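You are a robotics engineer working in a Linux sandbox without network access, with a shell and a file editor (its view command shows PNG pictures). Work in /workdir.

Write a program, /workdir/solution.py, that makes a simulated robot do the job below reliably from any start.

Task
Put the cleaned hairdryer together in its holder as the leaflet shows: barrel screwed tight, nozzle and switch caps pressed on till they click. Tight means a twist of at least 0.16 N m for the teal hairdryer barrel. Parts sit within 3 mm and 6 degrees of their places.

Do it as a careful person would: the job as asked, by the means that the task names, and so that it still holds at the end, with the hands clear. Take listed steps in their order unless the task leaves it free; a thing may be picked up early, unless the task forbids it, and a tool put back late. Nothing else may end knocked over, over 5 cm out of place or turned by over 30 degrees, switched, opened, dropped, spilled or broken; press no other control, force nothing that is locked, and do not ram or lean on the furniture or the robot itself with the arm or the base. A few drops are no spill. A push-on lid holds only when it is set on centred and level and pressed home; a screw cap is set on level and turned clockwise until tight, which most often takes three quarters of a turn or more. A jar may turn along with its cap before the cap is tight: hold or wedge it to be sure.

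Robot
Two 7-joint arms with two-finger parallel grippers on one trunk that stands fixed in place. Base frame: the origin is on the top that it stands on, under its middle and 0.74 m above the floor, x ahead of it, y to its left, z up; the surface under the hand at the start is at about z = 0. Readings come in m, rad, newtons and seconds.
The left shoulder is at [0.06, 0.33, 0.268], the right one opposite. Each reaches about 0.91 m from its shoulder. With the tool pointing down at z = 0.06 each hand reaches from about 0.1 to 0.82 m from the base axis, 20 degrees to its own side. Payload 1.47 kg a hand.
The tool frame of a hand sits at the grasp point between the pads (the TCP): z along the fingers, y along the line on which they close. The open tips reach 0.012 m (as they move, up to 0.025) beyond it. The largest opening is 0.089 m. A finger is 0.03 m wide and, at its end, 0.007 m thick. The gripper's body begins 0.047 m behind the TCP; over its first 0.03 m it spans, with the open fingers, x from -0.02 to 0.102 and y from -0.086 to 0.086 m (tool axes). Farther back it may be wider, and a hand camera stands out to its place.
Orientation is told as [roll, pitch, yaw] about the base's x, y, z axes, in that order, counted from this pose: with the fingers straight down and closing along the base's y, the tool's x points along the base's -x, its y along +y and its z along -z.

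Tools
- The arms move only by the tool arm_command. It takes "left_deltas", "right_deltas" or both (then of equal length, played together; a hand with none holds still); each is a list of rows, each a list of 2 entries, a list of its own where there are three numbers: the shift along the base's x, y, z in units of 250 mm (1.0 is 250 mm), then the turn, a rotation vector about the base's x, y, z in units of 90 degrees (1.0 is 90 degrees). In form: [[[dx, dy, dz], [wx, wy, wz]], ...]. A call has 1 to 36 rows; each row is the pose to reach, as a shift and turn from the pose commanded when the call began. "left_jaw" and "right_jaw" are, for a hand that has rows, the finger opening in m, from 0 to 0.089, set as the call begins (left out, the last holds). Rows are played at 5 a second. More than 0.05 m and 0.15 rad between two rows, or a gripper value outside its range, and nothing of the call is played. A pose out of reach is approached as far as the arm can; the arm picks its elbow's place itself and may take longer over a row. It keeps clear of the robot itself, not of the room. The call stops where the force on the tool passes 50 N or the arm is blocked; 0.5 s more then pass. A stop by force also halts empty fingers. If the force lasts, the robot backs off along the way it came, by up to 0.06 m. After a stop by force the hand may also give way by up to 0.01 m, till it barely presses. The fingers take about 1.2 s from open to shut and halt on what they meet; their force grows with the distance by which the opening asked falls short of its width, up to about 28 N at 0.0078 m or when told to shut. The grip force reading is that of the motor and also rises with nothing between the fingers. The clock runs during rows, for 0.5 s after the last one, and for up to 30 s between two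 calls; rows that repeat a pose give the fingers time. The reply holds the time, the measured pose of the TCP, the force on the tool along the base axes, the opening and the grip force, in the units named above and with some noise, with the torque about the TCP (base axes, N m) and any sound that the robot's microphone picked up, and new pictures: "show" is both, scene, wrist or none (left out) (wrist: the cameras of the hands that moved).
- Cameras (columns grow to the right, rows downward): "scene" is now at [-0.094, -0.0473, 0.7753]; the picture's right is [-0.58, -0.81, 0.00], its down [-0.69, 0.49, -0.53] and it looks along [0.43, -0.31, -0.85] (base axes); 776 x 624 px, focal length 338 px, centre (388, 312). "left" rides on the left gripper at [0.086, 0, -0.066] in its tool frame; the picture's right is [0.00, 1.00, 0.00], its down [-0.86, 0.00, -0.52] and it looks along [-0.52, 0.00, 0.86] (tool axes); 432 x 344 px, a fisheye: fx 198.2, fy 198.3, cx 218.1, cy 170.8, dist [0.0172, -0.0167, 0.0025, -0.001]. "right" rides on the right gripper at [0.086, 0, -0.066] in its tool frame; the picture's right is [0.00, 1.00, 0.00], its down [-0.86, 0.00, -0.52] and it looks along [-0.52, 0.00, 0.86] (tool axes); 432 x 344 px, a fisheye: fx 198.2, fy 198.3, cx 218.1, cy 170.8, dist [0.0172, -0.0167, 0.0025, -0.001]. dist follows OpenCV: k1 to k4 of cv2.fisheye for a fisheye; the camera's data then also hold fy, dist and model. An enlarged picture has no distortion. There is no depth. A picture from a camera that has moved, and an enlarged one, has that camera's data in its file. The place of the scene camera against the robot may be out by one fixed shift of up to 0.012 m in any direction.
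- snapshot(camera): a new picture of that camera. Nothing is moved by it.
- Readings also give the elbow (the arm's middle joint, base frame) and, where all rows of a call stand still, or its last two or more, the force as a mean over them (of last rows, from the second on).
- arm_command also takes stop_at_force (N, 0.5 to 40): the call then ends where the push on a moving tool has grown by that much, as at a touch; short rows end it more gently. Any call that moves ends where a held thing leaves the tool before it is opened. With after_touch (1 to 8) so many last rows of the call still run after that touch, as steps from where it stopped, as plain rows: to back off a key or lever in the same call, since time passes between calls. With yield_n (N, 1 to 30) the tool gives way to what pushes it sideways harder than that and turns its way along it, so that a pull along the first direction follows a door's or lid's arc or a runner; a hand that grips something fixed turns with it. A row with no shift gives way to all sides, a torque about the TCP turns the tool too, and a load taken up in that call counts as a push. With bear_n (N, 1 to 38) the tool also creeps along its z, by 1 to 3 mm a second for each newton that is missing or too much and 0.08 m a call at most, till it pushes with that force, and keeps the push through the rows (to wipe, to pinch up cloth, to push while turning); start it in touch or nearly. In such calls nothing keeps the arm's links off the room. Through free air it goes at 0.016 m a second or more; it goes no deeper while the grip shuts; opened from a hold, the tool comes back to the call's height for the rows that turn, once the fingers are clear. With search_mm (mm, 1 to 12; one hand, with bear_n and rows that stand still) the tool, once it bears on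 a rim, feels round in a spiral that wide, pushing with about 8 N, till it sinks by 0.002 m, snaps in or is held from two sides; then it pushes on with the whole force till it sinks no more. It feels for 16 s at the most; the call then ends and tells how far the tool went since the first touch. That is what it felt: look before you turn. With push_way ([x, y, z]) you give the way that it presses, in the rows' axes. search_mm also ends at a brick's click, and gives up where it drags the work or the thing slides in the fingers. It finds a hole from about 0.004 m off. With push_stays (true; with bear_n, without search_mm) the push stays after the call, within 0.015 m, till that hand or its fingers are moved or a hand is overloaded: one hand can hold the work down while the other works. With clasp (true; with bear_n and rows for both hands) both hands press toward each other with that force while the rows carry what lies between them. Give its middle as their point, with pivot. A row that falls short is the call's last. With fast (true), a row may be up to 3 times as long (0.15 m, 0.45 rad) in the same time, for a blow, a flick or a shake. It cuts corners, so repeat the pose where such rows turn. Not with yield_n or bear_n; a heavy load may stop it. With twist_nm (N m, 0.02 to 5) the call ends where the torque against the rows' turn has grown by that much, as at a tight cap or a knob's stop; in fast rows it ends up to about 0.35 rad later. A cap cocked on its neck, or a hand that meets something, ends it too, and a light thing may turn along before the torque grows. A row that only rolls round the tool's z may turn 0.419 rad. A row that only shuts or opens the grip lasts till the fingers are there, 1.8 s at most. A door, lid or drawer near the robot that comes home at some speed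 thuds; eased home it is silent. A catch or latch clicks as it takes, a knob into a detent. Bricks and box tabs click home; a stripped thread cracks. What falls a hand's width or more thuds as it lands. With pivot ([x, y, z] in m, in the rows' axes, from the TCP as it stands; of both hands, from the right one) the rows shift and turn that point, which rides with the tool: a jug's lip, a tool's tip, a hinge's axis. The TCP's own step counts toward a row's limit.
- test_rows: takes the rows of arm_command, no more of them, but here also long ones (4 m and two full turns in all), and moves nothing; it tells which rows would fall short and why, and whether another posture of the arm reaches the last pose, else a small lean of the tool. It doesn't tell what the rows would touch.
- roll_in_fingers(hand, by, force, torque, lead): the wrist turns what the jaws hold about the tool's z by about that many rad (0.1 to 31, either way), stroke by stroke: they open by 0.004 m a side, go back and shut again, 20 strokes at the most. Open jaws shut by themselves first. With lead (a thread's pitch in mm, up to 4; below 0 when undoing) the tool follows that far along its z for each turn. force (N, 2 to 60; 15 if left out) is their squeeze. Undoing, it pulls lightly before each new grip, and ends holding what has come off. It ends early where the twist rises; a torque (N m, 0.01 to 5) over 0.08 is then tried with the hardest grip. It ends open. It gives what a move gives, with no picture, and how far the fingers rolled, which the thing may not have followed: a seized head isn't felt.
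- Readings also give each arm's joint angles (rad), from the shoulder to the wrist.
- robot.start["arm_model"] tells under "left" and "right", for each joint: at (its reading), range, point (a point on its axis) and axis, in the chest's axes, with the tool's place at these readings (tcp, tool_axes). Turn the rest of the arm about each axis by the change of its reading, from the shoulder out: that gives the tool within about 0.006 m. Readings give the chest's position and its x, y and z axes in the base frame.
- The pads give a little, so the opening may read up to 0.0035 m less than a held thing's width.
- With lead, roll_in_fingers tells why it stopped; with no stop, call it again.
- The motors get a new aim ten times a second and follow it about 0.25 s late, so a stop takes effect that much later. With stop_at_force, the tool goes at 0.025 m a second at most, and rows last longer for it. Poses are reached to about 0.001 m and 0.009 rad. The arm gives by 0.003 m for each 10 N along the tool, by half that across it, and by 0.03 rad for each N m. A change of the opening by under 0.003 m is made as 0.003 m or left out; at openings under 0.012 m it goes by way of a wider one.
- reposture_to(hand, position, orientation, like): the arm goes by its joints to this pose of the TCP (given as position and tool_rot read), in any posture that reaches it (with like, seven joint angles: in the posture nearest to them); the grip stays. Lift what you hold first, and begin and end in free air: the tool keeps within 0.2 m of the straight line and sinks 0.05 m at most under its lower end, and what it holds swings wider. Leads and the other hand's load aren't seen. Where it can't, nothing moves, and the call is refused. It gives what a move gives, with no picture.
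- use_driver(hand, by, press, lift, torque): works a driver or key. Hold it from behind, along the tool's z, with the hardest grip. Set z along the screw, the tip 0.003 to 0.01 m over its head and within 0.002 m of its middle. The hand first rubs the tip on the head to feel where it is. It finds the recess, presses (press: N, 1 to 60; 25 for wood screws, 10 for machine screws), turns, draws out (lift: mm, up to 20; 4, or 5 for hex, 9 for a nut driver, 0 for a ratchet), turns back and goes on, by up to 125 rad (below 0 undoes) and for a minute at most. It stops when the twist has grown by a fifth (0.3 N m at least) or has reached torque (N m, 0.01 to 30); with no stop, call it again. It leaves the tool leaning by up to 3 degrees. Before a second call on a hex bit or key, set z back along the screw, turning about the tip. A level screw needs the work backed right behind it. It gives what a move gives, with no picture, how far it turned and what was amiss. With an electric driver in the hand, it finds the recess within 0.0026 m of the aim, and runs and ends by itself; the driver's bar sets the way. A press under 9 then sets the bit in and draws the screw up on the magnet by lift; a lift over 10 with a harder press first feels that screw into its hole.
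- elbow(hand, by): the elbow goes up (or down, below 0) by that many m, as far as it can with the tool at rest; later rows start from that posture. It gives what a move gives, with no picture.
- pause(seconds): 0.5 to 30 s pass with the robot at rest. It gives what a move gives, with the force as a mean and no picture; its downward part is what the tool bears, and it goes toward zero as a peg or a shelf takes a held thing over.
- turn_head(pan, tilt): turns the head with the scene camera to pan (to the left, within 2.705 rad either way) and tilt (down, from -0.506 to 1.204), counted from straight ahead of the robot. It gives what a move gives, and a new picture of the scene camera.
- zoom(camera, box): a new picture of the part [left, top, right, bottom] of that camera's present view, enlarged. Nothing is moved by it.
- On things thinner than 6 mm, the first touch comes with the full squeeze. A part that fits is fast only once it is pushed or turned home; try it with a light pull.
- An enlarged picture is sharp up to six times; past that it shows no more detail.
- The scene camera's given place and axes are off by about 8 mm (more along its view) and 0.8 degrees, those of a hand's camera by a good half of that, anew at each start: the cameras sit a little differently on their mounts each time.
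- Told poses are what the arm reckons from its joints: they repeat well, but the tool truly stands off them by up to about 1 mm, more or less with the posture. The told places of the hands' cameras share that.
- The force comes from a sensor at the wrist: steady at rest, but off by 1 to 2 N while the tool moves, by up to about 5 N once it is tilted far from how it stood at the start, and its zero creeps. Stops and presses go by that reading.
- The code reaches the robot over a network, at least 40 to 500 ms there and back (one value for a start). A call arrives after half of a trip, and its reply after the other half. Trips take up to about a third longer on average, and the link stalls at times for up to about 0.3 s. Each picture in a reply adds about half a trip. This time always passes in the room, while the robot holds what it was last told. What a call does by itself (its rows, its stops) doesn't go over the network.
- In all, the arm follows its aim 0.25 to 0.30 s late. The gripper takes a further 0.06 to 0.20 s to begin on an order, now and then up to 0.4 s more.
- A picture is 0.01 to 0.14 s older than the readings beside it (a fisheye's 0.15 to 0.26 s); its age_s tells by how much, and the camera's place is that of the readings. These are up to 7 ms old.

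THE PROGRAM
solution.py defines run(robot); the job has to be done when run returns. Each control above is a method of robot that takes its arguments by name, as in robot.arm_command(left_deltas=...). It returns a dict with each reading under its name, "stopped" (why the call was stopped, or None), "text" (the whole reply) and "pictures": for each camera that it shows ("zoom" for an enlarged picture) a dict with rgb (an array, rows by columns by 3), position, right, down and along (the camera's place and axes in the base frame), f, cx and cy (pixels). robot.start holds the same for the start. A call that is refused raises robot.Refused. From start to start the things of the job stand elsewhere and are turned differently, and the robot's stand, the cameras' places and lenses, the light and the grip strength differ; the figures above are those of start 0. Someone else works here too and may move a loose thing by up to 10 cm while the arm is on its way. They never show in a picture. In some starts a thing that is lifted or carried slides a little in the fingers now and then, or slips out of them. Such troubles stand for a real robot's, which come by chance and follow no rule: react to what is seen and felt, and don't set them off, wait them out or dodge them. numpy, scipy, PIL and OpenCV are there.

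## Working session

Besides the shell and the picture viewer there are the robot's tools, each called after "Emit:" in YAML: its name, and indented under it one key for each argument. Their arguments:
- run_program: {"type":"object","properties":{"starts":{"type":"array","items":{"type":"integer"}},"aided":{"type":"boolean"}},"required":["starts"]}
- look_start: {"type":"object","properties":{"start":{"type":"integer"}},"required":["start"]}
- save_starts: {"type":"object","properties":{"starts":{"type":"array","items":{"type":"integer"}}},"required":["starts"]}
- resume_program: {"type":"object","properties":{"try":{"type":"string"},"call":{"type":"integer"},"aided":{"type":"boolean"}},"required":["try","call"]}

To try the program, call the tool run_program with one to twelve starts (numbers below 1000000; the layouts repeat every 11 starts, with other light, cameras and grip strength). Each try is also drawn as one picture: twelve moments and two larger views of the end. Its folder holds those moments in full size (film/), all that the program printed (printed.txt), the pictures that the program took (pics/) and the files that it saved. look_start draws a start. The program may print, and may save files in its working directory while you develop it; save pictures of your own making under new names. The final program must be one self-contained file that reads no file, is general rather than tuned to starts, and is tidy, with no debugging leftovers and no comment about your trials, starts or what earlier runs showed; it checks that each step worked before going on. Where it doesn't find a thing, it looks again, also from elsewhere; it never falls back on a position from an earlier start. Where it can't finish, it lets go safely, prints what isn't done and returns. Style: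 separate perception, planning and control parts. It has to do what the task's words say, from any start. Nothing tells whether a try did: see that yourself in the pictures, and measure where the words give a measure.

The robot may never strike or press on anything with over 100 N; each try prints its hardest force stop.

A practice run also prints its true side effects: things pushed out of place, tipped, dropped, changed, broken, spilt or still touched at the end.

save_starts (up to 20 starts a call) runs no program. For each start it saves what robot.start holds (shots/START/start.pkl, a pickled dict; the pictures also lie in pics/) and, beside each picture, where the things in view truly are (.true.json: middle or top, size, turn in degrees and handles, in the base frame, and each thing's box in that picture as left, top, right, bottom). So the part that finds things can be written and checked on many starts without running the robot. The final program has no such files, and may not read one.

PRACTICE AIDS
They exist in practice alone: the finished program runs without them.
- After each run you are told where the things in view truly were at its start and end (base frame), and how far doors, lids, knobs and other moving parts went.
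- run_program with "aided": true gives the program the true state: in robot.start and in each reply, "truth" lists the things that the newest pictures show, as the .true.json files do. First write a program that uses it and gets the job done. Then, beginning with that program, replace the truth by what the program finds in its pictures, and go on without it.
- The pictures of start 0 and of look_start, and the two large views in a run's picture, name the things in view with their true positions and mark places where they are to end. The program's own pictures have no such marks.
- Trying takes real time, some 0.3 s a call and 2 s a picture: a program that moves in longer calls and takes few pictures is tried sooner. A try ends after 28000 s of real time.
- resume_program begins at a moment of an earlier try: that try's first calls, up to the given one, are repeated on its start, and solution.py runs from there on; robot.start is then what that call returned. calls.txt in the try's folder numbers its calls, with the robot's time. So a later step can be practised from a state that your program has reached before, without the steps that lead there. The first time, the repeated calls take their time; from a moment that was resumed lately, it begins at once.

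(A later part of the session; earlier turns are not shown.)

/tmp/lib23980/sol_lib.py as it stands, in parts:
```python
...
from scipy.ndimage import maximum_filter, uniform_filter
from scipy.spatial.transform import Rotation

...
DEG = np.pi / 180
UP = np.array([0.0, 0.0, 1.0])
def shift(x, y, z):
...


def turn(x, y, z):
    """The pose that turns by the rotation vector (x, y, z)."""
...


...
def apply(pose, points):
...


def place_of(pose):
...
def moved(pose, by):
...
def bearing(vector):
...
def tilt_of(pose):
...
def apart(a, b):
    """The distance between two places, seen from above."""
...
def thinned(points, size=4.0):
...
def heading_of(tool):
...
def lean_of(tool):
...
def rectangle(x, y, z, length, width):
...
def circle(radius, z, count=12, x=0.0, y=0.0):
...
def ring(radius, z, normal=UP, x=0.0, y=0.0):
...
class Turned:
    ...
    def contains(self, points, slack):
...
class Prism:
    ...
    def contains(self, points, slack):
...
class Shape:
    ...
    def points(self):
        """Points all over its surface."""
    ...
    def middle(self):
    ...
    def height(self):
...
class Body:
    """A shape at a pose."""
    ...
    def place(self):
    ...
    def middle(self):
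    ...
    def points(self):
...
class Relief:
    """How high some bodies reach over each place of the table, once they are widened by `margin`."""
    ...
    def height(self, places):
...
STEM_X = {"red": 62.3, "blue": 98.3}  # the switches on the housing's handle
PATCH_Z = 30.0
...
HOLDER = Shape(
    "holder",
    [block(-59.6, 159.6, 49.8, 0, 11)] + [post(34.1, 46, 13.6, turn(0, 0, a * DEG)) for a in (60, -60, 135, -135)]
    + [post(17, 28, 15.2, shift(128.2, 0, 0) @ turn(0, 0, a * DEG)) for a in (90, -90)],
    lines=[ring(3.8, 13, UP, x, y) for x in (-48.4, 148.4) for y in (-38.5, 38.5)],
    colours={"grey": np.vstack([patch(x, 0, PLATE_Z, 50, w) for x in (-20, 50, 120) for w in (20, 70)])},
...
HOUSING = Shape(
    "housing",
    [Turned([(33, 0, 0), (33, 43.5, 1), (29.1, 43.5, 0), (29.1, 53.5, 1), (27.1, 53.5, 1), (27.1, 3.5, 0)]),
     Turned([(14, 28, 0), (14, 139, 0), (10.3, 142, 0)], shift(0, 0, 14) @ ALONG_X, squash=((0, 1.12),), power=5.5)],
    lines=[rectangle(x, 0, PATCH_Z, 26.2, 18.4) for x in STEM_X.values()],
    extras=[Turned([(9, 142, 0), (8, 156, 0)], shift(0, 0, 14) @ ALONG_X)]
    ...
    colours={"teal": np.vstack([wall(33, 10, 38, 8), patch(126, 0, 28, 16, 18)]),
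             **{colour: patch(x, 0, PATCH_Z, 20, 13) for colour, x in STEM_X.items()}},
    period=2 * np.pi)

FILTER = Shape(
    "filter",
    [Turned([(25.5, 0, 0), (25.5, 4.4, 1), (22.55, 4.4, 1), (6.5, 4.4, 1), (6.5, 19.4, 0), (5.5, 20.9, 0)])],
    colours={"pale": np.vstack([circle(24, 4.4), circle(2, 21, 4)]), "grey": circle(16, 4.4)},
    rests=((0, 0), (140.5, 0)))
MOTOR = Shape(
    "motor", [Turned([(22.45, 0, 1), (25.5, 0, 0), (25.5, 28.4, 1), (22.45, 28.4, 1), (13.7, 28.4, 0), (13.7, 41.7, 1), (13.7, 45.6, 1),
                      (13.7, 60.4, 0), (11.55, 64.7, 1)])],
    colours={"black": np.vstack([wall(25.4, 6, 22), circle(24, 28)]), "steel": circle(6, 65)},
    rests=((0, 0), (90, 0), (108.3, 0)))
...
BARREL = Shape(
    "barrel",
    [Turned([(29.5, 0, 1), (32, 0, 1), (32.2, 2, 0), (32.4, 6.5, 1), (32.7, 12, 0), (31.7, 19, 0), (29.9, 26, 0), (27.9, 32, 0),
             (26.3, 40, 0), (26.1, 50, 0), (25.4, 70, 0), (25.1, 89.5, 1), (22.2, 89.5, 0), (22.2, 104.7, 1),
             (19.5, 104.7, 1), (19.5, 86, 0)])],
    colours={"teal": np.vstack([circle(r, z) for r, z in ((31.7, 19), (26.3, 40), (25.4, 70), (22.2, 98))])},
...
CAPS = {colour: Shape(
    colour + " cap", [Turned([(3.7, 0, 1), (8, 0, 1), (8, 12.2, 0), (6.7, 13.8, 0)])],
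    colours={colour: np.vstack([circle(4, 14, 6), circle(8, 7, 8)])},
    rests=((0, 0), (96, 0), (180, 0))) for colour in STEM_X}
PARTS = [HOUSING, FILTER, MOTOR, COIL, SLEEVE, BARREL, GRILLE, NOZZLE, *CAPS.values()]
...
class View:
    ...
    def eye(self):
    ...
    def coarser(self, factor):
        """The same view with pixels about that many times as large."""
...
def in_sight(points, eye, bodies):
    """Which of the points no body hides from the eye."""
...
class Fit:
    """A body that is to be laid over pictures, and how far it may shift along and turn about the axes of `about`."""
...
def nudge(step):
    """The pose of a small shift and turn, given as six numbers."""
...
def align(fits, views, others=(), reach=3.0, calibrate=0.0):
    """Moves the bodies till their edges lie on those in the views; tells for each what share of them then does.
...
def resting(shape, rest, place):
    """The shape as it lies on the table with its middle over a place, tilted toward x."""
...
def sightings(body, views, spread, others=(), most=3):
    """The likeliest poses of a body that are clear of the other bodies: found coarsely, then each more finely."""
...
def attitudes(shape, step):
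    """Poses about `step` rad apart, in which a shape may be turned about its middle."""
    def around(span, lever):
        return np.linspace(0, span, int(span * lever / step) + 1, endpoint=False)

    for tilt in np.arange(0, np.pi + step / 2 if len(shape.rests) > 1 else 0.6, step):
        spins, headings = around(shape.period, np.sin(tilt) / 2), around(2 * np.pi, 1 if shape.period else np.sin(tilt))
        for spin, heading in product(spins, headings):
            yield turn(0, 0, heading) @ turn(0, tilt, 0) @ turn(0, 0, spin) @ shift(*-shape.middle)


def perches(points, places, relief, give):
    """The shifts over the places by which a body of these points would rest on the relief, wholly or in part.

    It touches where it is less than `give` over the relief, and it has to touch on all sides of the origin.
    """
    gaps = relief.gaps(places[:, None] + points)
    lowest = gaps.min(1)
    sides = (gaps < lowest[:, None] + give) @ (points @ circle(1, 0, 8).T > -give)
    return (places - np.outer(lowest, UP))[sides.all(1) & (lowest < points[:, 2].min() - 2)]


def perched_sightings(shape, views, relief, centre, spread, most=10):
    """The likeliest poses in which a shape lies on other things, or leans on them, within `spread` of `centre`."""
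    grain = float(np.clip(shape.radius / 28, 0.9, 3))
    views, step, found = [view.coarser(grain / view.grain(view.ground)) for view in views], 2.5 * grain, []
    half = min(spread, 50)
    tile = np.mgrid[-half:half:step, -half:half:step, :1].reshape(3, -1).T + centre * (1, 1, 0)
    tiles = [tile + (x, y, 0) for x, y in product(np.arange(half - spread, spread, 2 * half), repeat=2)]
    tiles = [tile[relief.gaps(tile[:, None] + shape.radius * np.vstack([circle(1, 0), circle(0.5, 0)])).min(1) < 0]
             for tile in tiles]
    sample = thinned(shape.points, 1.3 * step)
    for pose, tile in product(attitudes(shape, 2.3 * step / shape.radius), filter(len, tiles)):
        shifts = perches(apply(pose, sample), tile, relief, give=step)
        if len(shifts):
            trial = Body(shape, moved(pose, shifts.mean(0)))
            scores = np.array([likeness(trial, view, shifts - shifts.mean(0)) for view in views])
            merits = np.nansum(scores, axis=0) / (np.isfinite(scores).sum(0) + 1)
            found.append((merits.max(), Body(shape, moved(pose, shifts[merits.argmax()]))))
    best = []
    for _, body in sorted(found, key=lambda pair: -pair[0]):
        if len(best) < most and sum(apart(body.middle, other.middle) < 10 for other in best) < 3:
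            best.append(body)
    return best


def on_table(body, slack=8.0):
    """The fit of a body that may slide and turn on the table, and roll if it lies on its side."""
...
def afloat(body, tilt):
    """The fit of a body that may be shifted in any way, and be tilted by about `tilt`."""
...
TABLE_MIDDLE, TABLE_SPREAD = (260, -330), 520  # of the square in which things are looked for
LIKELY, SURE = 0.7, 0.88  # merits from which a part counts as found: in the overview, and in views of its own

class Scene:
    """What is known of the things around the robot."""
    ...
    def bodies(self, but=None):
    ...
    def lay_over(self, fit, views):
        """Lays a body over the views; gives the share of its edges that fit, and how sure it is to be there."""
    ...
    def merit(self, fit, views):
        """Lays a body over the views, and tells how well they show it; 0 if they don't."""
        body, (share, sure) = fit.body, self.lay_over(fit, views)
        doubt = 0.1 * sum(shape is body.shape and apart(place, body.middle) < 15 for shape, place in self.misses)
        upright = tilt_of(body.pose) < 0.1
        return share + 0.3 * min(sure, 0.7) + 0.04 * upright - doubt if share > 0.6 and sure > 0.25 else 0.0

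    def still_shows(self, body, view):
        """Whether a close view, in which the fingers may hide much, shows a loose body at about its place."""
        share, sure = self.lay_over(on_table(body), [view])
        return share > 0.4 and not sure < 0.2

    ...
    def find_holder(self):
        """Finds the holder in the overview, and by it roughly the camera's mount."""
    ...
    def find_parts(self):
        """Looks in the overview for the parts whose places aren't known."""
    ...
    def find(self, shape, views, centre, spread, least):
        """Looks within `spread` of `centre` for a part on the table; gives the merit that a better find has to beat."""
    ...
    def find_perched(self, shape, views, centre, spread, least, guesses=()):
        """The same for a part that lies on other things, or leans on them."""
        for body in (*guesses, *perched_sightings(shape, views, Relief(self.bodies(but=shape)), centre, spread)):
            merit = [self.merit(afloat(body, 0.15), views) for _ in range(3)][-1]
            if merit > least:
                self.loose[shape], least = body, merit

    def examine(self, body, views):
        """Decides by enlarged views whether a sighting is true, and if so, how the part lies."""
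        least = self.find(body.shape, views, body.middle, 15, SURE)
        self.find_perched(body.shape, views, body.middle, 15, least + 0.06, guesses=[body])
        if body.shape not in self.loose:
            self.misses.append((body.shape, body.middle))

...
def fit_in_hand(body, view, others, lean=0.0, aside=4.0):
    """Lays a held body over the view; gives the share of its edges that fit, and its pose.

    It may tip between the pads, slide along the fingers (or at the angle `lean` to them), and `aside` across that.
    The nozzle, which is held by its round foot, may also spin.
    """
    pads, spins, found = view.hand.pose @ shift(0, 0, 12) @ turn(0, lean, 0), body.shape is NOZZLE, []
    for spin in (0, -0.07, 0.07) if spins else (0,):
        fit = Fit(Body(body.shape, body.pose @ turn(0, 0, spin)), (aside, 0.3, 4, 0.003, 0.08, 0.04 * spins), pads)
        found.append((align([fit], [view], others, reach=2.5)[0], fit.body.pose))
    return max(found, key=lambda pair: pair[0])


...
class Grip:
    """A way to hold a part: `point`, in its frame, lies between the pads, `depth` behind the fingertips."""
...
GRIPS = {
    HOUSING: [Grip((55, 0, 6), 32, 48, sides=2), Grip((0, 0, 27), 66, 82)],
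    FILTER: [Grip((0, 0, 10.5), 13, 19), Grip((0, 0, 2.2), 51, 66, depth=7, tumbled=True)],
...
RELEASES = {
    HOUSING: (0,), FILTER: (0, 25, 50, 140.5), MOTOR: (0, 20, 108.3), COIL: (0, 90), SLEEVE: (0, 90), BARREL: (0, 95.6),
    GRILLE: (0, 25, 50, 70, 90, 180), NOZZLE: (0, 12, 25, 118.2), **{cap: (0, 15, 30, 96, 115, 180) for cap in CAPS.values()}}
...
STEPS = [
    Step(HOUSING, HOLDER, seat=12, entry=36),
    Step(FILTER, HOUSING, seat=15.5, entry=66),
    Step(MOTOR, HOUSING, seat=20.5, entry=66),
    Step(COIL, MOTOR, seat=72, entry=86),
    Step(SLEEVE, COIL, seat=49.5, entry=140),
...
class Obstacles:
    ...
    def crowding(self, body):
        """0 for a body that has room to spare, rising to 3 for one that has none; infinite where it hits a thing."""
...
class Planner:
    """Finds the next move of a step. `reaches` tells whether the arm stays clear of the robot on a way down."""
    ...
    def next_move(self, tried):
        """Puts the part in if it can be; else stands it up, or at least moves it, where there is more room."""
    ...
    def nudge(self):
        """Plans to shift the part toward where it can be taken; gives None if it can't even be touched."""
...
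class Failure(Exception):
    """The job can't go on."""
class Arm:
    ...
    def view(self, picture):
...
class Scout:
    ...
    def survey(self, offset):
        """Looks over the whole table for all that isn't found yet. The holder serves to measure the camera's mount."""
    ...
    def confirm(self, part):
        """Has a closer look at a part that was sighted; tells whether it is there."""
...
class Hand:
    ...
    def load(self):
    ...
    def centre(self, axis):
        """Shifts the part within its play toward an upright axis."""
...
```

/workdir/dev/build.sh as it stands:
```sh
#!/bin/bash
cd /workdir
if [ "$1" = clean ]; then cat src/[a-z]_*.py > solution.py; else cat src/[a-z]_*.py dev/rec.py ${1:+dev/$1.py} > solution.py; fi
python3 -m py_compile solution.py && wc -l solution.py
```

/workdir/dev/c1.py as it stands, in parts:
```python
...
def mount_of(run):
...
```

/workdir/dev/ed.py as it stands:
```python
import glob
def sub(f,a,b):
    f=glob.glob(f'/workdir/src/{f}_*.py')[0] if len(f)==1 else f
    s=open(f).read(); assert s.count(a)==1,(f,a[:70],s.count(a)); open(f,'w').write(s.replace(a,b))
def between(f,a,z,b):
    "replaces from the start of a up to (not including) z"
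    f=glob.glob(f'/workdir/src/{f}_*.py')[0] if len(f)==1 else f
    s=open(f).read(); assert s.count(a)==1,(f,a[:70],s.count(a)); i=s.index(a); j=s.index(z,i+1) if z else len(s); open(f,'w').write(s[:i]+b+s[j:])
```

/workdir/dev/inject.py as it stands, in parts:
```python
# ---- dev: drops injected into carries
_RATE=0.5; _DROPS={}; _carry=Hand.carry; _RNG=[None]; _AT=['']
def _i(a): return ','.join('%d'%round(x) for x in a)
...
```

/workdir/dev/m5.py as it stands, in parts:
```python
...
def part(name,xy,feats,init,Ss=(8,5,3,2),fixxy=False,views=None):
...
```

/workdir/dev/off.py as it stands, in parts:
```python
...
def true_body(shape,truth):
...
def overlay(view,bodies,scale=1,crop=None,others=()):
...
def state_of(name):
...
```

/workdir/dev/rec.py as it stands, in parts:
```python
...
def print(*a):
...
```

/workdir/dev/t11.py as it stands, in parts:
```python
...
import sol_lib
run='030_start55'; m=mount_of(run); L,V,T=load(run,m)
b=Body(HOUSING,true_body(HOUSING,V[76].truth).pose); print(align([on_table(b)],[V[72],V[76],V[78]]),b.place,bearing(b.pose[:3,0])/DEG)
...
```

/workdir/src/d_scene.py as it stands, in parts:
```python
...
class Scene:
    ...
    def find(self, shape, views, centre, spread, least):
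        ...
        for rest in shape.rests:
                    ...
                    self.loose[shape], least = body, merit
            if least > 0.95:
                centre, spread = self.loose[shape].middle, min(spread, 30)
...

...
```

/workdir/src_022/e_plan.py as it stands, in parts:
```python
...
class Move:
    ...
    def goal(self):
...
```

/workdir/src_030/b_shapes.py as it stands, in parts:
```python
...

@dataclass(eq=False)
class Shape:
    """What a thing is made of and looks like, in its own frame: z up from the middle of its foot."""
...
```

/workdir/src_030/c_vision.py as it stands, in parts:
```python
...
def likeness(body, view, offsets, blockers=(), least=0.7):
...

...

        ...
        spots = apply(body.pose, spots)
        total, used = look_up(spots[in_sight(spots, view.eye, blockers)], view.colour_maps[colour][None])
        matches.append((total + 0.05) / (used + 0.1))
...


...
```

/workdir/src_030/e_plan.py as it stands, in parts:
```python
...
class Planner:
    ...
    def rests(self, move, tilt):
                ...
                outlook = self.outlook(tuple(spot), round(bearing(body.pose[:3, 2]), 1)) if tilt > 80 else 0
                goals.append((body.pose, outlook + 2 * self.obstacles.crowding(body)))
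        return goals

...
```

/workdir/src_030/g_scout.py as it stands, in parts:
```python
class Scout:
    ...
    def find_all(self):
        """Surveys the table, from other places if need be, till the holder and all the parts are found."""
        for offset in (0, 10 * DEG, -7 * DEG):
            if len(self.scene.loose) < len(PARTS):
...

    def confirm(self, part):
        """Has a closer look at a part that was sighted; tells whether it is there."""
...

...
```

```bash
cd /workdir/dev; python3 - <<'E'
from ed import *
sub('d',"LIKELY, SURE = 0.7, 0.88","LIKELY, SURE = 0.7, 0.78")
sub('d',"""        doubt = 0.1 * sum(shape is body.shape and apart(place, body.middle) < 15 for shape, place in self.misses)
        upright = tilt_of(body.pose) < 0.1
        return share + 0.3 * min(sure, 0.7) + 0.04 * upright - doubt if share > 0.6 and sure > 0.25 else 0.0
""","""        upright = tilt_of(body.pose) < 0.1
        return (share + 0.3 * min(sure, 0.7) + 0.04 * upright) * (share > 0.55 and sure > 0.25) - self.doubt(body)

    def doubt(self, body):
        return 0.1 * sum(shape is body.shape and apart(place, body.middle) < 25 for shape, place in self.misses)
""")
sub('d',"return (share + 0.3 * min(sure, 0.7) + 0.04 * upright) * (share > 0.55 and sure > 0.25) - self.doubt(body)",
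 "return share + 0.3 * min(sure, 0.7) + 0.04 * upright - self.doubt(body) if share > 0.55 and sure > 0.25 else 0")
sub('d',"return share > 0.4 and not sure < 0.2","return share + 0.5 * np.nan_to_num(sure, nan=0.25) > 0.52")
sub('d',"views, body.middle, 15, SURE)","views, body.middle, 15, SURE - self.doubt(body))")
sub('d',"""        for body in (*guesses, *perched_sightings(shape, views, Relief(self.bodies(but=shape)), centre, spread)):
""","""        relief = Relief(self.bodies(but=shape))
        for body in (*guesses, *perched_sightings(shape, views, relief, self.boards, centre, spread)):
""")
between('d',"    The nozzle, which is held by its round foot","        found.append((align([fit]","""    The nozzle and the housing may also spin, if held where they are round.
    \"\"\"
    pads, spins, found = view.hand.pose @ shift(0, 0, 12) @ turn(0, lean, 0), body.shape.period > 3, []
    slack = aside, 0.3, 4, 0.003 + 0.06 * spins * abs(lean_of(pads)), 0.08, 0.04 * spins
    for spin in (0, -0.07, 0.07) if spins else (0,):
        fit = Fit(Body(body.shape, body.pose @ turn(0, 0, spin)), slack, pads)
""")
sub('c',"for tilt in np.arange(0, np.pi + step / 2 if len(shape.rests) > 1 else 0.6, step):","for tilt in np.arange(0, 0.6 if shape is HOUSING else np.pi + step / 2, step):")
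between('c',"def perches(","def perched_sightings",'''def perches(points, places, relief, propped, give):
    """The shifts over the places by which a body of these points would rest on the relief, wholly or in part.

    It touches where it is less than `give` over the relief. Unless it may be propped up at a place, it has to touch on
    all sides of the origin.
    """
    gaps = relief.gaps(places[:, None] + points)
    lowest = gaps.min(1)
    sides = (gaps < lowest[:, None] + give) @ (points @ circle(1, 0, 8).T > -give)
    return (places - np.outer(lowest, UP))[propped | sides.all(1) & (lowest < points[:, 2].min() - 2)]


''')
between('c',"def perched_sightings","        if len(shifts):",'''def perched_sightings(shape, views, relief, boards, centre, spread, most=10):
    """The likeliest poses in which a shape lies on other things, or leans on them, within `spread` of `centre`."""
    grain = float(np.clip(shape.radius / 28, 0.9, 3))
    views, step, found = [view.coarser(grain / view.grain(view.ground)) for view in views], 2.5 * grain, []
    half, tiles, feet = min(spread, 50), [], KDTree(boards[boards[:, 2] < 2 * shape.radius, :2])
    for x, y in product(np.arange(half - spread, spread, 2 * half), repeat=2):
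        places = np.mgrid[-half:half:step, -half:half:step, :1].reshape(3, -1).T + (centre[0] + x, centre[1] + y, 0)
        propped = feet.query(places[:, :2])[0] < shape.radius
        raised = relief.height(places[:, None] + shape.radius * np.vstack([circle(1, 0), circle(0.5, 0)])).any(1)
        if (propped | raised).any():
            tiles.append((places[propped | raised], propped[propped | raised]))
    sample = thinned(shape.points, 1.3 * step)
    for pose, (places, propped) in product(attitudes(shape, 2.3 * step / shape.radius), tiles):
        shifts = perches(apply(pose, sample), places, relief, propped, give=step)
''')
sub('a',"from scipy.spatial.transform","from scipy.spatial import KDTree\nfrom scipy.spatial.transform")
sub('b',"""for colour, x in STEM_X.items()}},
    period=2 * np.pi)""","""for colour, x in STEM_X.items()}},
    period=2 * np.pi, rests=((0, 0), (90, 83), (90, -83), (168, 0)))""")
sub('b',"lines=[rectangle(x, 0, PATCH_Z, 26.2, 18.4) for x in STEM_X.values()],","lines=[ring(25, 0, -UP), *(rectangle(x, 0, PATCH_Z, 26.2, 18.4) for x in STEM_X.values())],")
sub('e',"Grip((0, 0, 27), 66, 82)],","Grip((0, 0, 27), 66, 82),\n              Grip((0, 0, 38), 66, 82, depth=14, tumbled=True)],")
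sub('e',"HOUSING: (0,),","HOUSING: (0, 15, 90),")
E
python3 t11.py | grep truth; cat > t12.py <<'E'
from c1 import *
def show(sc,part):
    global t
    b=sc.loose.get(part); print(part.name,b and (b.middle.round(1),round(tilt_of(b.pose)/DEG),round(bearing(b.pose[:3,2])/DEG),np.round(sc.lay_over(afloat(Body(part,b.pose),0.01),vs),2)),'%.0fs'%(time.time()-t)); t=time.time()
sc,K,m,last=state_of('030_start55_113'); L,V,T=load('030_start55',m); t=time.time(); vs=views(V,114,126)
sc.find(HOUSING,vs,last[HOUSING],180,LIKELY); show(sc,HOUSING)
if HOUSING in sc.loose: vs=views(V,127,133); sc.examine(sc.loose.pop(HOUSING),vs); show(sc,HOUSING)
pickle.dump(sc.loose[HOUSING].pose,open('/tmp/h55.pkl','wb'))
sc,K,m,last=state_of('030_start53_456'); L,V,T=load('030_start53',m); t=time.time(); vs=views(V,457,469)
sc.find_perched(BARREL,vs,last[BARREL],150,LIKELY); show(sc,BARREL)
pickle.dump(sc.loose[BARREL].pose,open('/tmp/b53.pkl','wb'))
E
(python3 state.py 030_start55 113 | tail -1 | cut -c1-50 &  python3 state.py 030_start53 456 | tail -1 | cut -c1-50; wait); python3 t12.py
```

```text
80 truth [ 339. -352.   74.] -85.0 5 | exp [ 334.6 -351.5   78.5] yaw -90.8 tilt 1.0 | now 0.75 [ 339.6 -351.    74. ] yaw -86.3 tilt 5.5
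89 truth [ 342. -348.   89.] -85.0 9 | exp [ 339.7 -349.8   85.9] yaw -86.1 tilt 6.9 | now 0.87 [ 339.9 -349.5   89. ] yaw -86.0 tilt 9.1
98 truth [ 346. -347.   89.] -80.0 11 | exp [ 344.2 -349.2   87.4] yaw -80.7 tilt 8.6 | now 0.90 [ 345.  -348.9   89.3] yaw -80.0 tilt 10.4
109 truth [ 341. -349.  113.] -87.0 13 | exp [ 340.3 -350.   107.3] yaw -87.5 tilt 3.6 | now 0.69 [ 338.9 -350.1  112.6] yaw -87.9 tilt 9.1
['holder'] ['filter', 'motor', 'coil', 'sleeve', '
['holder', 'housing', 'filter', 'motor', 'coil', '
housing None 1sTraceback (most recent call last):
  File "/workdir/dev/t12.py", line 8, in <module>
    pickle.dump(sc.loose[HOUSING].pose,open('/tmp/h55.pkl','wb'))
                ~~~~~~~~^^^^^^^^^
KeyError: Shape(name='housing', solids=[<sol_lib.Turned object at 0x7f00401f1160>, <sol_lib.Turned object at 0x7f004013fed0>], lines=[array([[ 24.76,   2.44,   0.  ,  -0.1 ,   1.  ,   0.  ,  -0.  ,  -0.  ,  -1.  ,  -0.  ,  -0.  ,  -1.  ,   1.  ],
       [ 23.81,   7.22,   0.  ,  -0.29,   0.96,   0.  ,  -0.  ,  -0.  ,  -1.  ,  -0.  ,  -0.  ,  -1.  ,   1.  ],
       [ 21.94,  11.73,   0.  ,  -0.47,   0.88,   0.  ,  -0.  ,  -0.  ,  -1.  ,  -0.  ,  -0.  ,  -1.  ,   1.  ],
       [ 19.23,  15.78,   0.  ,  -0.63,   0.77,   0.  ,  -0.  ,  -0.  ,  -1.  ,  -0.  ,  -0.  ,  -1.  ,   1.  ],
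       [ 15.78,  19.23,   0.  ,  -0.77,   0.63,   0.  ,  -0.  ,  -0.  ,  -1.  ,  -0.  ,  -0.  ,  -1.  ,   1.  ],
       [ 11.73,  21.94,   0.  ,  -0.88,   0.47,   0.  ,  -0.  ,  -0.  ,  -1.  ,  -0.  ,  -0.  ,  -1.  ,   1.  ],
       [  7.22,  23.81,   0.  ,  -0.96,   0.29,   0.  ,  -0.  ,  -0.  ,  -1.  ,  -0.  ,  -0.  ,  -1.  ,   1.  ],
       [  2.44,  24.76,   0.  ,  -1.  ,   0.1 ,   0.  ,  -0.  ,  -0.  ,  -1.  ,  -0.  ,  -0.  ,  -1.  ,   1.  ],
       [ -2.44,  24.76,   0.  ,  -1.  ,  -0.1 ,   0.  ,  -0.  ,  -0.  ,  -1.  ,  -0.  ,  -0.  ,  -1.  ,   1.  ],
       [ -7.22,  23.81,   0.  ,  -0.96,  -0.29,   0.  ,  -0.  ,  -0.  ,  -1.  ,  -0.  ,  -0.  ,  -1.  ,   1.  ],
       [-11.73,  21.94,   0.  ,  -0.88,  -0.47,   0.  ,  -0.  ,  -0.  ,  -1.  ,  -0.  ,  -0.  ,  -1.  ,   1.  ],
       [-15.78,  19.23,   0.  ,  -0.77,  -0.63,   0.  ,  -0.  ,  -0.  ,  -1.  ,  -0.  ,  -0.  ,  -1.  ,   1.  ],
       [-19.23,  15.78,   0.  ,  -0.63,  -0.77,   0.  ,  -0.  ,  -0.  ,  -1.  ,  -0.  ,  -0.  ,  -1.  ,   1.  ],
       [-21.94,  11.73,   0.  ,  -0.47,  -0.88,   0.  ,  -0.  ,  -0.  ,  -1.  ,  -0.  ,  -0.  ,  -1.  ,   1.  ],
       [-23.81,   7.22,   0.  ,  -0.29,  -0.96,   0.  ,  -0.  ,  -0.  ,  -1.  ,  -0.  ,  -0.  ,  -1.  ,   1.  ],
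       [-24.76,   2.44,   0.  ,  -0.1 ,  -1.  ,   0.  ,  -0.  ,  -0.  ,  -1.  ,  -0.  ,  -0.  ,  -1.  ,   1.  ],
       [-24.76,  -2.44,   0.  ,   0.1 ,  -1.  ,   0.  ,  -0.  ,  -0.  ,  -1.  ,  -0.  ,  -0.  ,  -1.  ,   1.  ],
       [-23.81,  -7.22,   0.  ,   0.29,  -0.96,   0.  ,  -0.  ,  -0.  ,  -1.  ,  -0.  ,  -0.  ,  -1.  ,   1.  ],
       [-21.94, -11.73,   0.  ,   0.47,  -0.88,   0.  ,  -0.  ,  -0.  ,  -1.  ,  -0.  ,  -0.  ,  -1.  ,   1.  ],
       [-19.23, -15.78,   0.  ,   0.63,  -0.77,   0.  ,  -0.  ,  -0.  ,  -1.  ,  -0.  ,  -0.  ,  -1.  ,   1.  ],
       [-15.78, -19.23,   0.  ,   0.77,  -0.63,   0.  ,  -0.  ,  -0.  ,  -1.  ,  -0.  ,  -0.  ,  -1.  ,   1.  ],
       [-11.73, -21.94,   0.  ,   0.88,  -0.47,   0.  ,  -0.  ,  -0.  ,  -1.  ,  -0.  ,  -0.  ,  -1.  ,   1.  ],
       [ -7.22, -23.81,   0.  ,   0.96,  -0.29,   0.  ,  -0.  ,  -0.  ,  -1.  ,  -0.  ,  -0.  ,  -1.  ,   1.  ],
       [ -2.44, -24.76,   0.  ,   1.  ,  -0.1 ,   0.  ,  -0.  ,  -0.  ,  -1.  ,  -0.  ,  -0.  ,  -1.  ,   1.  ],
       [  2.44, -24.76,   0.  ,   1.  ,   0.1 ,   0.  ,  -0.  ,  -0.  ,  -1.  ,  -0.  ,  -0.  ,  -1.  ,   1.  ],
       [  7.22, -23.81,   0.  ,   0.96,   0.29,   0.  ,  -0.  ,  -0.  ,  -1.  ,  -0.  ,  -0.  ,  -1.  ,   1.  ],
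       [ 11.73, -21.94,   0.  ,   0.88,   0.47,   0.  ,  -0.  ,  -0.  ,  -1.  ,  -0.  ,  -0.  ,  -1.  ,   1.  ],
       [ 15.78, -19.23,   0.  ,   0.77,   0.63,   0.  ,  -0.  ,  -0.  ,  -1.  ,  -0.  ,  -0.  ,  -1.  ,   1.  ],
       [ 19.23, -15.78,   0.  ,   0.63,   0.77,   0.  ,  -0.  ,  -0.  ,  -1.  ,  -0.  ,  -0.  ,  -1.  ,   1.  ],
       [ 21.94, -11.73,   0.  ,   0.47,   0.88,   0.  ,  -0.  ,  -0.  ,  -1.  ,  -0.  ,  -0.  ,  -1.  ,   1.  ],
       [ 23.81,  -7.22,   0.  ,   0.29,   0.96,   0.  ,  -0.  ,  -0.  ,  -1.  ,  -0.  ,  -0.  ,  -1.  ,   1.  ],
       [ 24.76,  -2.44,   0.  ,   0.1 ,   1.  ,   0.  ,  -0.  ,  -0.  ,  -1.  ,  -0.  ,  -0.  ,  -1.  ,   1.  ]]), array([[73.53,  9.2 , 30.  , -1.  ,  0.  ,  0.  ,  0.  ,  0.  ,  1.  ,  0.  ,  0.  ,  1.  ,  1.  ],
       [69.79,  9.2 , 30.  , -1.  ,  0.  ,  0.  ,  0.  ,  0.  ,  1.  ,  0.  ,  0.  ,  1.  ,  1.  ],
       [66.04,  9.2 , 30.  , -1.  ,  0.  ,  0.  ,  0.  ,  0.  ,  1.  ,  0.  ,  0.  ,  1.  ,  1.  ],
       [62.3 ,  9.2 , 30.  , -1.  ,  0.  ,  0.  ,  0.  ,  0.  ,  1.  ,  0.  ,  0.  ,  1.  ,  1.  ],
       [58.56,  9.2 , 30.  , -1.  ,  0.  ,  0.  ,  0.  ,  0.  ,  1.  ,  0.  ,  0.  ,  1.  ,  1.  ],
       [54.81,  9.2 , 30.  , -1.  ,  0.  ,  0.  ,  0.  ,  0.  ,  1.  ,  0.  ,  0.  ,  1.  ,  1.  ],
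       [51.07,  9.2 , 30.  , -1.  ,  0.  ,  0.  ,  0.  ,  0.  ,  1.  ,  0.  ,  0.  ,  1.  ,  1.  ],
       [49.2 ,  7.36, 30.  ,  0.  , -1.  ,  0.  ,  0.  ,  0.  ,  1.  ,  0.  ,  0.  ,  1.  ,  1.  ],
       [49.2 ,  3.68, 30.  ,  0.  , -1.  ,  0.  ,  0.  ,  0.  ,  1.  ,  0.  ,  0.  ,  1.  ,  1.  ],
       [49.2 ,  0.  , 30.  ,  0.  , -1.  ,  0.  ,  0.  ,  0.  ,  1.  ,  0.  ,  0.  ,  1.  ,  1.  ],
       [49.2 , -3.68, 30.  ,  0.  , -1.  ,  0.  ,  0.  ,  0.  ,  1.  ,  0.  ,  0.  ,  1.  ,  1.  ],
       [49.2 , -7.36, 30.  ,  0.  , -1.  ,  0.  ,  0.  ,  0.  ,  1.  ,  0.  ,  0.  ,  1.  ,  1.  ],
       [51.07, -9.2 , 30.  ,  1.  ,  0.  ,  0.  ,  0.  ,  0.  ,  1.  ,  0.  ,  0.  ,  1.  ,  1.  ],
       [54.81, -9.2 , 30.  ,  1.  ,  0.  ,  0.  ,  0.  ,  0.  ,  1.  ,  0.  ,  0.  ,  1.  ,  1.  ],
       [58.56, -9.2 , 30.  ,  1.  ,  0.  ,  0.  ,  0.  ,  0.  ,  1.  ,  0.  ,  0.  ,  1.  ,  1.  ],
       [62.3 , -9.2 , 30.  ,  1.  ,  0.  ,  0.  ,  0.  ,  0.  ,  1.  ,  0.  ,  0.  ,  1.  ,  1.  ],
       [66.04, -9.2 , 30.  ,  1.  ,  0.  ,  0.  ,  0.  ,  0.  ,  1.  ,  0.  ,  0.  ,  1.  ,  1.  ],
       [69.79, -9.2 , 30.  ,  1.  ,  0.  ,  0.  ,  0.  ,  0.  ,  1.  ,  0.  ,  0.  ,  1.  ,  1.  ],
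       [73.53, -9.2 , 30.  ,  1.  ,  0.  ,  0.  ,  0.  ,  0.  ,  1.  ,  0.  ,  0.  ,  1.  ,  1.  ],
       [75.4 , -7.36, 30.  ,  0.  ,  1.  ,  0.  ,  0.  ,  0.  ,  1.  ,  0.  ,  0.  ,  1.  ,  1.  ],
       [75.4 , -3.68, 30.  ,  0.  ,  1.  ,  0.  ,  0.  ,  0.  ,  1.  ,  0.  ,  0.  ,  1.  ,  1.  ],
       [75.4 ,  0.  , 30.  ,  0.  ,  1.  ,  0.  ,  0.  ,  0.  ,  1.  ,  0.  ,  0.  ,  1.  ,  1.  ],
       [75.4 ,  3.68, 30.  ,  0.  ,  1.  ,  0.  ,  0.  ,  0.  ,  1.  ,  0.  ,  0.  ,  1.  ,  1.  ],
       [75.4 ,  7.36, 30.  ,  0.  ,  1.  ,  0.  ,  0.  ,  0.  ,  1.  ,  0.  ,  0.  ,  1.  ,  1.  ]]), array([[109.53,   9.2 ,  30.  ,  -1.  ,   0.  ,   0.  ,   0.  ,   0.  ,   1.  ,   0.  ,   0.  ,   1.  ,   1.  ],
       [105.79,   9.2 ,  30.  ,  -1.  ,   0.  ,   0.  ,   0.  ,   0.  ,   1.  ,   0.  ,   0.  ,   1.  ,   1.  ],
       [102.04,   9.2 ,  30.  ,  -1.  ,   0.  ,   0.  ,   0.  ,   0.  ,   1.  ,   0.  ,   0.  ,   1.  ,   1.  ],
       [ 98.3 ,   9.2 ,  30.  ,  -1.  ,   0.  ,   0.  ,   0.  ,   0.  ,   1.  ,   0.  ,   0.  ,   1.  ,   1.  ],
       [ 94.56,   9.2 ,  30.  ,  -1.  ,   0.  ,   0.  ,   0.  ,   0.  ,   1.  ,   0.  ,   0.  ,   1.  ,   1.  ],
       [ 90.81,   9.2 ,  30.  ,  -1.  ,   0.  ,   0.  ,   0.  ,   0.  ,   1.  ,   0.  ,   0.  ,   1.  ,   1.  ],
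       [ 87.07,   9.2 ,  30.  ,  -1.  ,   0.  ,   0.  ,   0.  ,   0.  ,   1.  ,   0.  ,   0.  ,   1.  ,   1.  ],
       [ 85.2 ,   7.36,  30.  ,   0.  ,  -1.  ,   0.  ,   0.  ,   0.  ,   1.  ,   0.  ,   0.  ,   1.  ,   1.  ],
       [ 85.2 ,   3.68,  30.  ,   0.  ,  -1.  ,   0.  ,   0.  ,   0.  ,   1.  ,   0.  ,   0.  ,   1.  ,   1.  ],
       [ 85.2 ,   0.  ,  30.  ,   0.  ,  -1.  ,   0.  ,   0.  ,   0.  ,   1.  ,   0.  ,   0.  ,   1.  ,   1.  ],
       [ 85.2 ,  -3.68,  30.  ,   0.  ,  -1.  ,   0.  ,   0.  ,   0.  ,   1.  ,   0.  ,   0.  ,   1.  ,   1.  ],
       [ 85.2 ,  -7.36,  30.  ,   0.  ,  -1.  ,   0.  ,   0.  ,   0.  ,   1.  ,   0.  ,   0.  ,   1.  ,   1.  ],
       [ 87.07,  -9.2 ,  30.  ,   1.  ,   0.  ,   0.  ,   0.  ,   0.  ,   1.  ,   0.  ,   0.  ,   1.  ,   1.  ],
       [ 90.81,  -9.2 ,  30.  ,   1.  ,   0.  ,   0.  ,   0.  ,   0.  ,   1.  ,   0.  ,   0.  ,   1.  ,   1.  ],
       [ 94.56,  -9.2 ,  30.  ,   1.  ,   0.  ,   0.  ,   0.  ,   0.  ,   1.  ,   0.  ,   0.  ,   1.  ,   1.  ],
       [ 98.3 ,  -9.2 ,  30.  ,   1.  ,   0.  ,   0.  ,   0.  ,   0.  ,   1.  ,   0.  ,   0.  ,   1.  ,   1.  ],
       [102.04,  -9.2 ,  30.  ,   1.  ,   0.  ,   0.  ,   0.  ,   0.  ,   1.  ,   0.  ,   0.  ,   1.  ,   1.  ],
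       [105.79,  -9.2 ,  30.  ,   1.  ,   0.  ,   0.  ,   0.  ,   0.  ,   1.  ,   0.  ,   0.  ,   1.  ,   1.  ],
       [109.53,  -9.2 ,  30.  ,   1.  ,   0.  ,   0.  ,   0.  ,   0.  ,   1.  ,   0.  ,   0.  ,   1.  ,   1.  ],
       [111.4 ,  -7.36,  30.  ,   0.  ,   1.  ,   0.  ,   0.  ,   0.  ,   1.  ,   0.  ,   0.  ,   1.  ,   1.  ],
       [111.4 ,  -3.68,  30.  ,   0.  ,   1.  ,   0.  ,   0.  ,   0.  ,   1.  ,   0.  ,   0.  ,   1.  ,   1.  ],
       [111.4 ,   0.  ,  30.  ,   0.  ,   1.  ,   0.  ,   0.  ,   0.  ,   1.  ,   0.  ,   0.  ,   1.  ,   1.  ],
       [111.4 ,   3.68,  30.  ,   0.  ,   1.  ,   0.  ,   0.  ,   0.  ,   1.  ,   0.  ,   0.  ,   1.  ,   1.  ],
       [111.4 ,   7.36,  30.  ,   0.  ,   1.  ,   0.  ,   0.  ,   0.  ,   1.  ,   0.  ,   0.  ,   1.  ,   1.  ]])], colours={'teal': array([[ 33.  ,   0.  ,  10.  ],
       [ 23.33,  23.33,  10.  ],
       [  0.  ,  33.  ,  10.  ],
       [-23.33,  23.33,  10.  ],
       [-33.  ,   0.  ,  10.  ],
       [-23.33, -23.33,  10.  ],
       [ -0.  , -33.  ,  10.  ],
       [ 23.33, -23.33,  10.  ],
       [ 33.  ,   0.  ,  24.  ],
       [ 23.33,  23.33,  24.  ],
       [  0.  ,  33.  ,  24.  ],
       [-23.33,  23.33,  24.  ],
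       [-33.  ,   0.  ,  24.  ],
       [-23.33, -23.33,  24.  ],
       [ -0.  , -33.  ,  24.  ],
       [ 23.33, -23.33,  24.  ],
       [ 33.  ,   0.  ,  38.  ],
       [ 23.33,  23.33,  38.  ],
       [  0.  ,  33.  ,  38.  ],
       [-23.33,  23.33,  38.  ],
       [-33.  ,   0.  ,  38.  ],
       [-23.33, -23.33,  38.  ],
       [ -0.  , -33.  ,  38.  ],
       [ 23.33, -23.33,  38.  ],
       [118.  ,  -9.  ,  28.  ],
       [118.  ,   9.  ,  28.  ],
       [126.  ,  -9.  ,  28.  ],
       [126.  ,   9.  ,  28.  ],
       [134.  ,  -9.  ,  28.  ],
       [134.  ,   9.  ,  28.  ]]), 'red': array([[52.3, -6.5, 30. ],
       [52.3,  6.5, 30. ],
       [62.3, -6.5, 30. ],
       [62.3,  6.5, 30. ],
       [72.3, -6.5, 30. ],
       [72.3,  6.5, 30. ]]), 'blue': array([[ 88.3,  -6.5,  30. ],
       [ 88.3,   6.5,  30. ],
       [ 98.3,  -6.5,  30. ],
       [ 98.3,   6.5,  30. ],
       [108.3,  -6.5,  30. ],
       [108.3,   6.5,  30. ]])}, extras=[<sol_lib.Turned object at 0x7f003fed8050>, <sol_lib.Turned object at 0x7f0040123950>, <sol_lib.Turned object at 0x7f0040123e10>], period=6.283185307179586, rests=((0, 0), (90, 83), (90, -83), (168, 0)))
```

```bash
cd /workdir/dev; python3 - <<'E'
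from ed import *
sub('b',"@dataclass(eq=False)\nclass Shape","@dataclass(eq=False, repr=False)\nclass Shape")
E
cat > t13.py <<'E'
from c1 import *
sc,K,m,last=state_of('030_start55_113'); L,V,T=load('030_start55',m); vs=views(V,114,126)
print(last[HOUSING],sc.loose[FILTER].middle)
for b in sightings(resting(HOUSING,(168,0),last[HOUSING]),vs,180,[]):
    print(b.middle,bearing(b.pose[:3,0])/DEG,np.round(sc.lay_over(on_table(b),vs),2),b.middle,[o.shape.name for o in sc.bodies(HOUSING) if o.contains(b.points,-9).any()])
b=resting(HOUSING,(168,0),(0,0)); b.pose=shift(259,-181,0)@turn(0,0,160*DEG)@b.pose
print(np.round(sc.lay_over(on_table(b),vs),2),b.middle)
for k in range(3): print(np.round(sc.lay_over(afloat(b,0.15),vs),2),b.middle,tilt_of(b.pose)/DEG)
cv2.imwrite('/workdir/pics/v.png',np.hstack([overlay(vs[k],[b]) for k in (0,2)])[...,::-1])
E
python3 t13.py 2>&1 | tail -12 | cut -c1-200
```

```text
[282.51 -67.04 123.42] [ 180.   -167.28   10.45]
[0.85 0.51] [ 259.86 -180.5    19.43]
[0.89 0.49] [ 259.58 -181.42   16.99] 168.19149979612274
[0.9 0.5] [ 259.6  -181.44   16.95] 168.22359706685617
[0.9 0.5] [ 259.59 -181.46   16.93] 168.22622598671796
```

```bash
cd /workdir/dev; cat > t14.py <<'E'
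# survey regression: find_parts on recorded overviews
from c1 import *
for run in sys.argv[1:]:
    m=mount_of(run); L,V,T=load(run,m); sc=Scene(); sc.overview=[v for i,v in V.items() if i<43 and v.fisheye is None][:15]; t=time.process_time()
    e=m.error; m.error=np.eye(4); ok=sc.find_holder(); m.error=e; align([on_table(sc.fixed[HOLDER])],sc.overview); sc.find_parts(); out=[]
    for p in PARTS:
        b=sc.loose.get(p); tb=true_body(p,T)
        out.append('-' if not b else '%.2f'%sc.merit(on_table(b),sc.overview)+('!' if apart(b.middle,tb.centre)>8 or abs(tilt_of(b.pose)/DEG-tb.tilt)>5 else ''))
    print(run,' '.join(out),'%.0fs'%(time.process_time()-t))
E
(python3 t14.py 030_start52 030_start53 030_start54 & python3 t14.py 030_start55 030_start56 030_start57; wait) 2>&1 | cut -c1-200
python3 - <<'E'
from ed import *
sub('c',"in_sight(spots, view.eye, blockers)]","in_sight(spots, view.eye, blockers or [body])]")
E
python3 t13.py 2>&1 | head -3 | cut -c1-200;(python3 t14.py 030_start52 030_start53 030_start54 & python3 t14.py 030_start55 030_start56 030_start57; wait) 2>&1 | cut -c1-200
```

```text
030_start52 1.12 1.18 1.14 1.05 1.14 1.03 1.13 1.11 1.24 1.25 63s
030_start53 1.16 1.19 1.19 1.17 1.12 1.04 1.16 1.15 1.25 1.23 68s
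030_start54 1.13 1.19 1.17 1.17 1.21 1.07 1.15 1.15 1.25 1.24 69s
030_start55 1.10 1.16 1.17 1.14 1.19 1.04 1.17 1.13 1.25 1.25 68s
030_start56 1.00 1.22 1.16 1.02 1.09 0.97 0.78 1.05 1.25 1.25 106s
030_start57 1.09 1.18 1.18 1.13 1.17 1.14 1.13 1.16 1.25 1.24 57s
[282.51 -67.04 123.42] [ 180.   -167.28   10.45]
[ 256.11 -183.44   19.43] -20.23583627409006 [0.85 0.5 ] [ 259.84 -180.51   19.43] []
[ 230.91 -214.04   19.43] -62.608695652173935 [0.55 0.35] [ 233.27 -212.32   19.43] []
030_start55 1.10 1.16 1.16 1.14 1.19 1.04 1.17 1.13 1.25 1.25 73s
030_start56 1.00 1.22 1.16 1.02 1.09 0.97 1.01 1.05 1.25 1.25 73s
030_start57 1.09 1.18 1.18 1.13 1.17 1.14 1.13 1.16 1.25 1.24 72s
030_start52 1.12 1.18 1.14 1.03 1.14 1.03 1.13 1.11 1.24 1.25 71s
030_start53 1.16 1.19 1.19 1.17 1.12 1.04 1.16 1.15 1.25 1.23 87s
030_start54 1.13 1.19 1.18 1.17 1.21 1.07 1.15 1.15 1.25 1.24 85s
```

```bash
cd /workdir/dev; python3 t12.py 2>&1 | tail -5 | cut -c1-200; cat > p7.py <<'E'
from c1 import *
def P(T): return '%s h%.0f l%.0f'%(place_of(T).round(),heading_of(T)/DEG,lean_of(T)/DEG)
def chain(sc,K,step,n=4):
    for _ in range(n):
        t=time.time(); pl=Planner(sc,step,K,lambda w:True); m=pl.next_move([])
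        if not m: nd=pl.nudge(); print('  none; nudge',nd and (P(nd.fetch[-1]),nd.stroke.round(),nd.on_top),'%.0fs'%(time.time()-t)); return
        print('  ',P(m.fetch[-1]),'->',P(m.tool),m.seats,'tilt %.0f handle z %.2f'%(tilt_of(m.goal)/DEG,m.goal[2,0]),'%.0fs'%(time.time()-t))
        if m.seats: return
        b=Body(step.part,m.goal); tl=tilt_of(b.pose)/DEG
        if step.part is HOUSING and tl>60:
            b=resting(HOUSING,(90,83),b.middle); b.pose=shift(*b.middle*(1,1,0))@turn(0,0,bearing(m.goal[:3,2]))@moved(b.pose,-b.middle*(1,1,0))
        elif 1<tl<75: b.pose=shift(*b.place[:2],0)@turn(0,0,bearing(m.goal[:3,0]))
        sc.loose[step.part]=b
if __name__=='__main__':
    sc,K,m,last=state_of('030_start55_113'); sc.loose[HOUSING]=Body(HOUSING,pickle.load(open('/tmp/h55.pkl','rb'))); chain(sc,K,STEPS[0])
    sc,K,m,last=state_of('030_start53_456'); sc.loose[BARREL]=Body(BARREL,pickle.load(open('/tmp/b53.pkl','rb'))); chain(sc,K,STEPS[5])
E
python3 p7.py 2>&1 | tail -12 | cut -c1-200
```

```text
housing (array([ 259.8, -180.5,   19.4]), 168, 160, array([0.9, 0.5])) 6s
housing (array([ 259.3, -182. ,   16.7]), 169, 165, array([0.85, 0.49])) 15s
barrel (array([ 408.3, -339.1,   57. ]), 56, 5, array([0.91, 0.7 ])) 46s
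  none; nudge None 3s
  none; nudge ('[ 436. -337.  129.] h-85 l-0', array([-42.,  -3.,   0.]), np.True_) 1s
```

```bash
cd /workdir/dev; cat > p8.py <<'E'
from p7 import *
for rest in ((168,0),(90,83)):
  for h in (0,120,240):
    sc,K,m,last=state_of('030_start55_113'); del sc.loose[FILTER]; del sc.loose[CAPS['red']]; del sc.loose[MOTOR]
    b=resting(HOUSING,rest,(0,0)); b.pose=shift(270,-110,0)@turn(0,0,h*DEG)@b.pose; sc.loose[HOUSING]=b; print(rest,h); chain(sc,K,STEPS[0])
E
python3 p8.py 2>&1 | tail -30 | cut -c1-200
```

```text
(168, 0) 0
  none; nudge ('[ 338. -178.   30.] h135 l-0', array([-30.,  30.,   0.]), np.False_) 15s
(168, 0) 120
   [238. -54.  26.] h120 l25 -> [ 265. -115.  159.] h120 l-53 False tilt 90 handle z -1.00 2s
   [310. -72.  36.] h120 l15 -> [313. -39.  57.] h120 l-60 False tilt 15 handle z -0.03 0s
   [268. -70.  30.] h23 l-0 -> [ 335. -345.   42.] h90 l-0 True tilt 0 handle z 0.00 0s
(168, 0) 240
  none; nudge ('[ 216. -204.   29.] h60 l15', array([21., 36.,  0.]), np.False_) 16s
(90, 83) 0
   [ 292. -171.   36.] h0 l15 -> [313. -39.  57.] h120 l-60 False tilt 15 handle z -0.03 0s
   [268. -70.  30.] h23 l-0 -> [ 335. -345.   42.] h90 l-0 True tilt 0 handle z 0.00 0s
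(90, 83) 120
   [312. -60.  36.] h120 l15 -> [313. -39.  57.] h120 l-60 False tilt 15 handle z -0.03 0s
   [268. -70.  30.] h23 l-0 -> [ 335. -345.   42.] h90 l-0 True tilt 0 handle z 0.00 0s
(90, 83) 240
   [207. -98.  38.] h60 l0 -> [398. -58.  38.] h-60 l0 False tilt 90 handle z -0.12 1s
   [398. -58.  38.] h120 l-0 -> [336. -48.  38.] h120 l-0 False tilt 90 handle z -0.12 1s
   [335. -47.  36.] h120 l15 -> [338.  -7.  57.] h120 l-60 False tilt 15 handle z -0.03 1s
   [292. -38.  30.] h23 l-0 -> [ 335. -345.   42.] h90 l-0 True tilt 0 handle z 0.00 0s
```

```bash
cd /workdir/dev; python3 - <<'E'
from ed import *
sub('d',"LIKELY, SURE = 0.7, 0.78  # merits from which a part counts as found: in the overview, and in views of its own",
"LIKELY, SURE, CERTAIN = 0.7, 0.78, 0.95  # merits of a sighting: worth a look, enough in enlarged views, beyond doubt")
sub('d',"if least > 0.95:","if least > CERTAIN:")
between('g',"        for offset in (0, 10 * DEG, -7 * DEG):","    def confirm",'''        scene = self.scene
        for offset in (0, 10 * DEG, -7 * DEG):
            if len(scene.loose) < len(PARTS):
                self.survey(offset)
                for body in list(scene.loose.values()):
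                    if scene.merit(on_table(body), scene.overview) < CERTAIN:
                        self.confirm(body.shape)
        if HOLDER not in scene.fixed:
            raise Failure("the holder is nowhere to be seen")

''')
sub('e',"goals.append((body.pose, outlook + 2 * self.obstacles.crowding(body)))","goals.append((body.pose, outlook + 2 * self.obstacles.crowding(body) + body.middle[2] / 10))")
sub('/workdir/dev/inject.py',"_RATE=0.5","_RATE=0.65")
E
cd ..; dev/build.sh inject
```

```text
2193 solution.py
```

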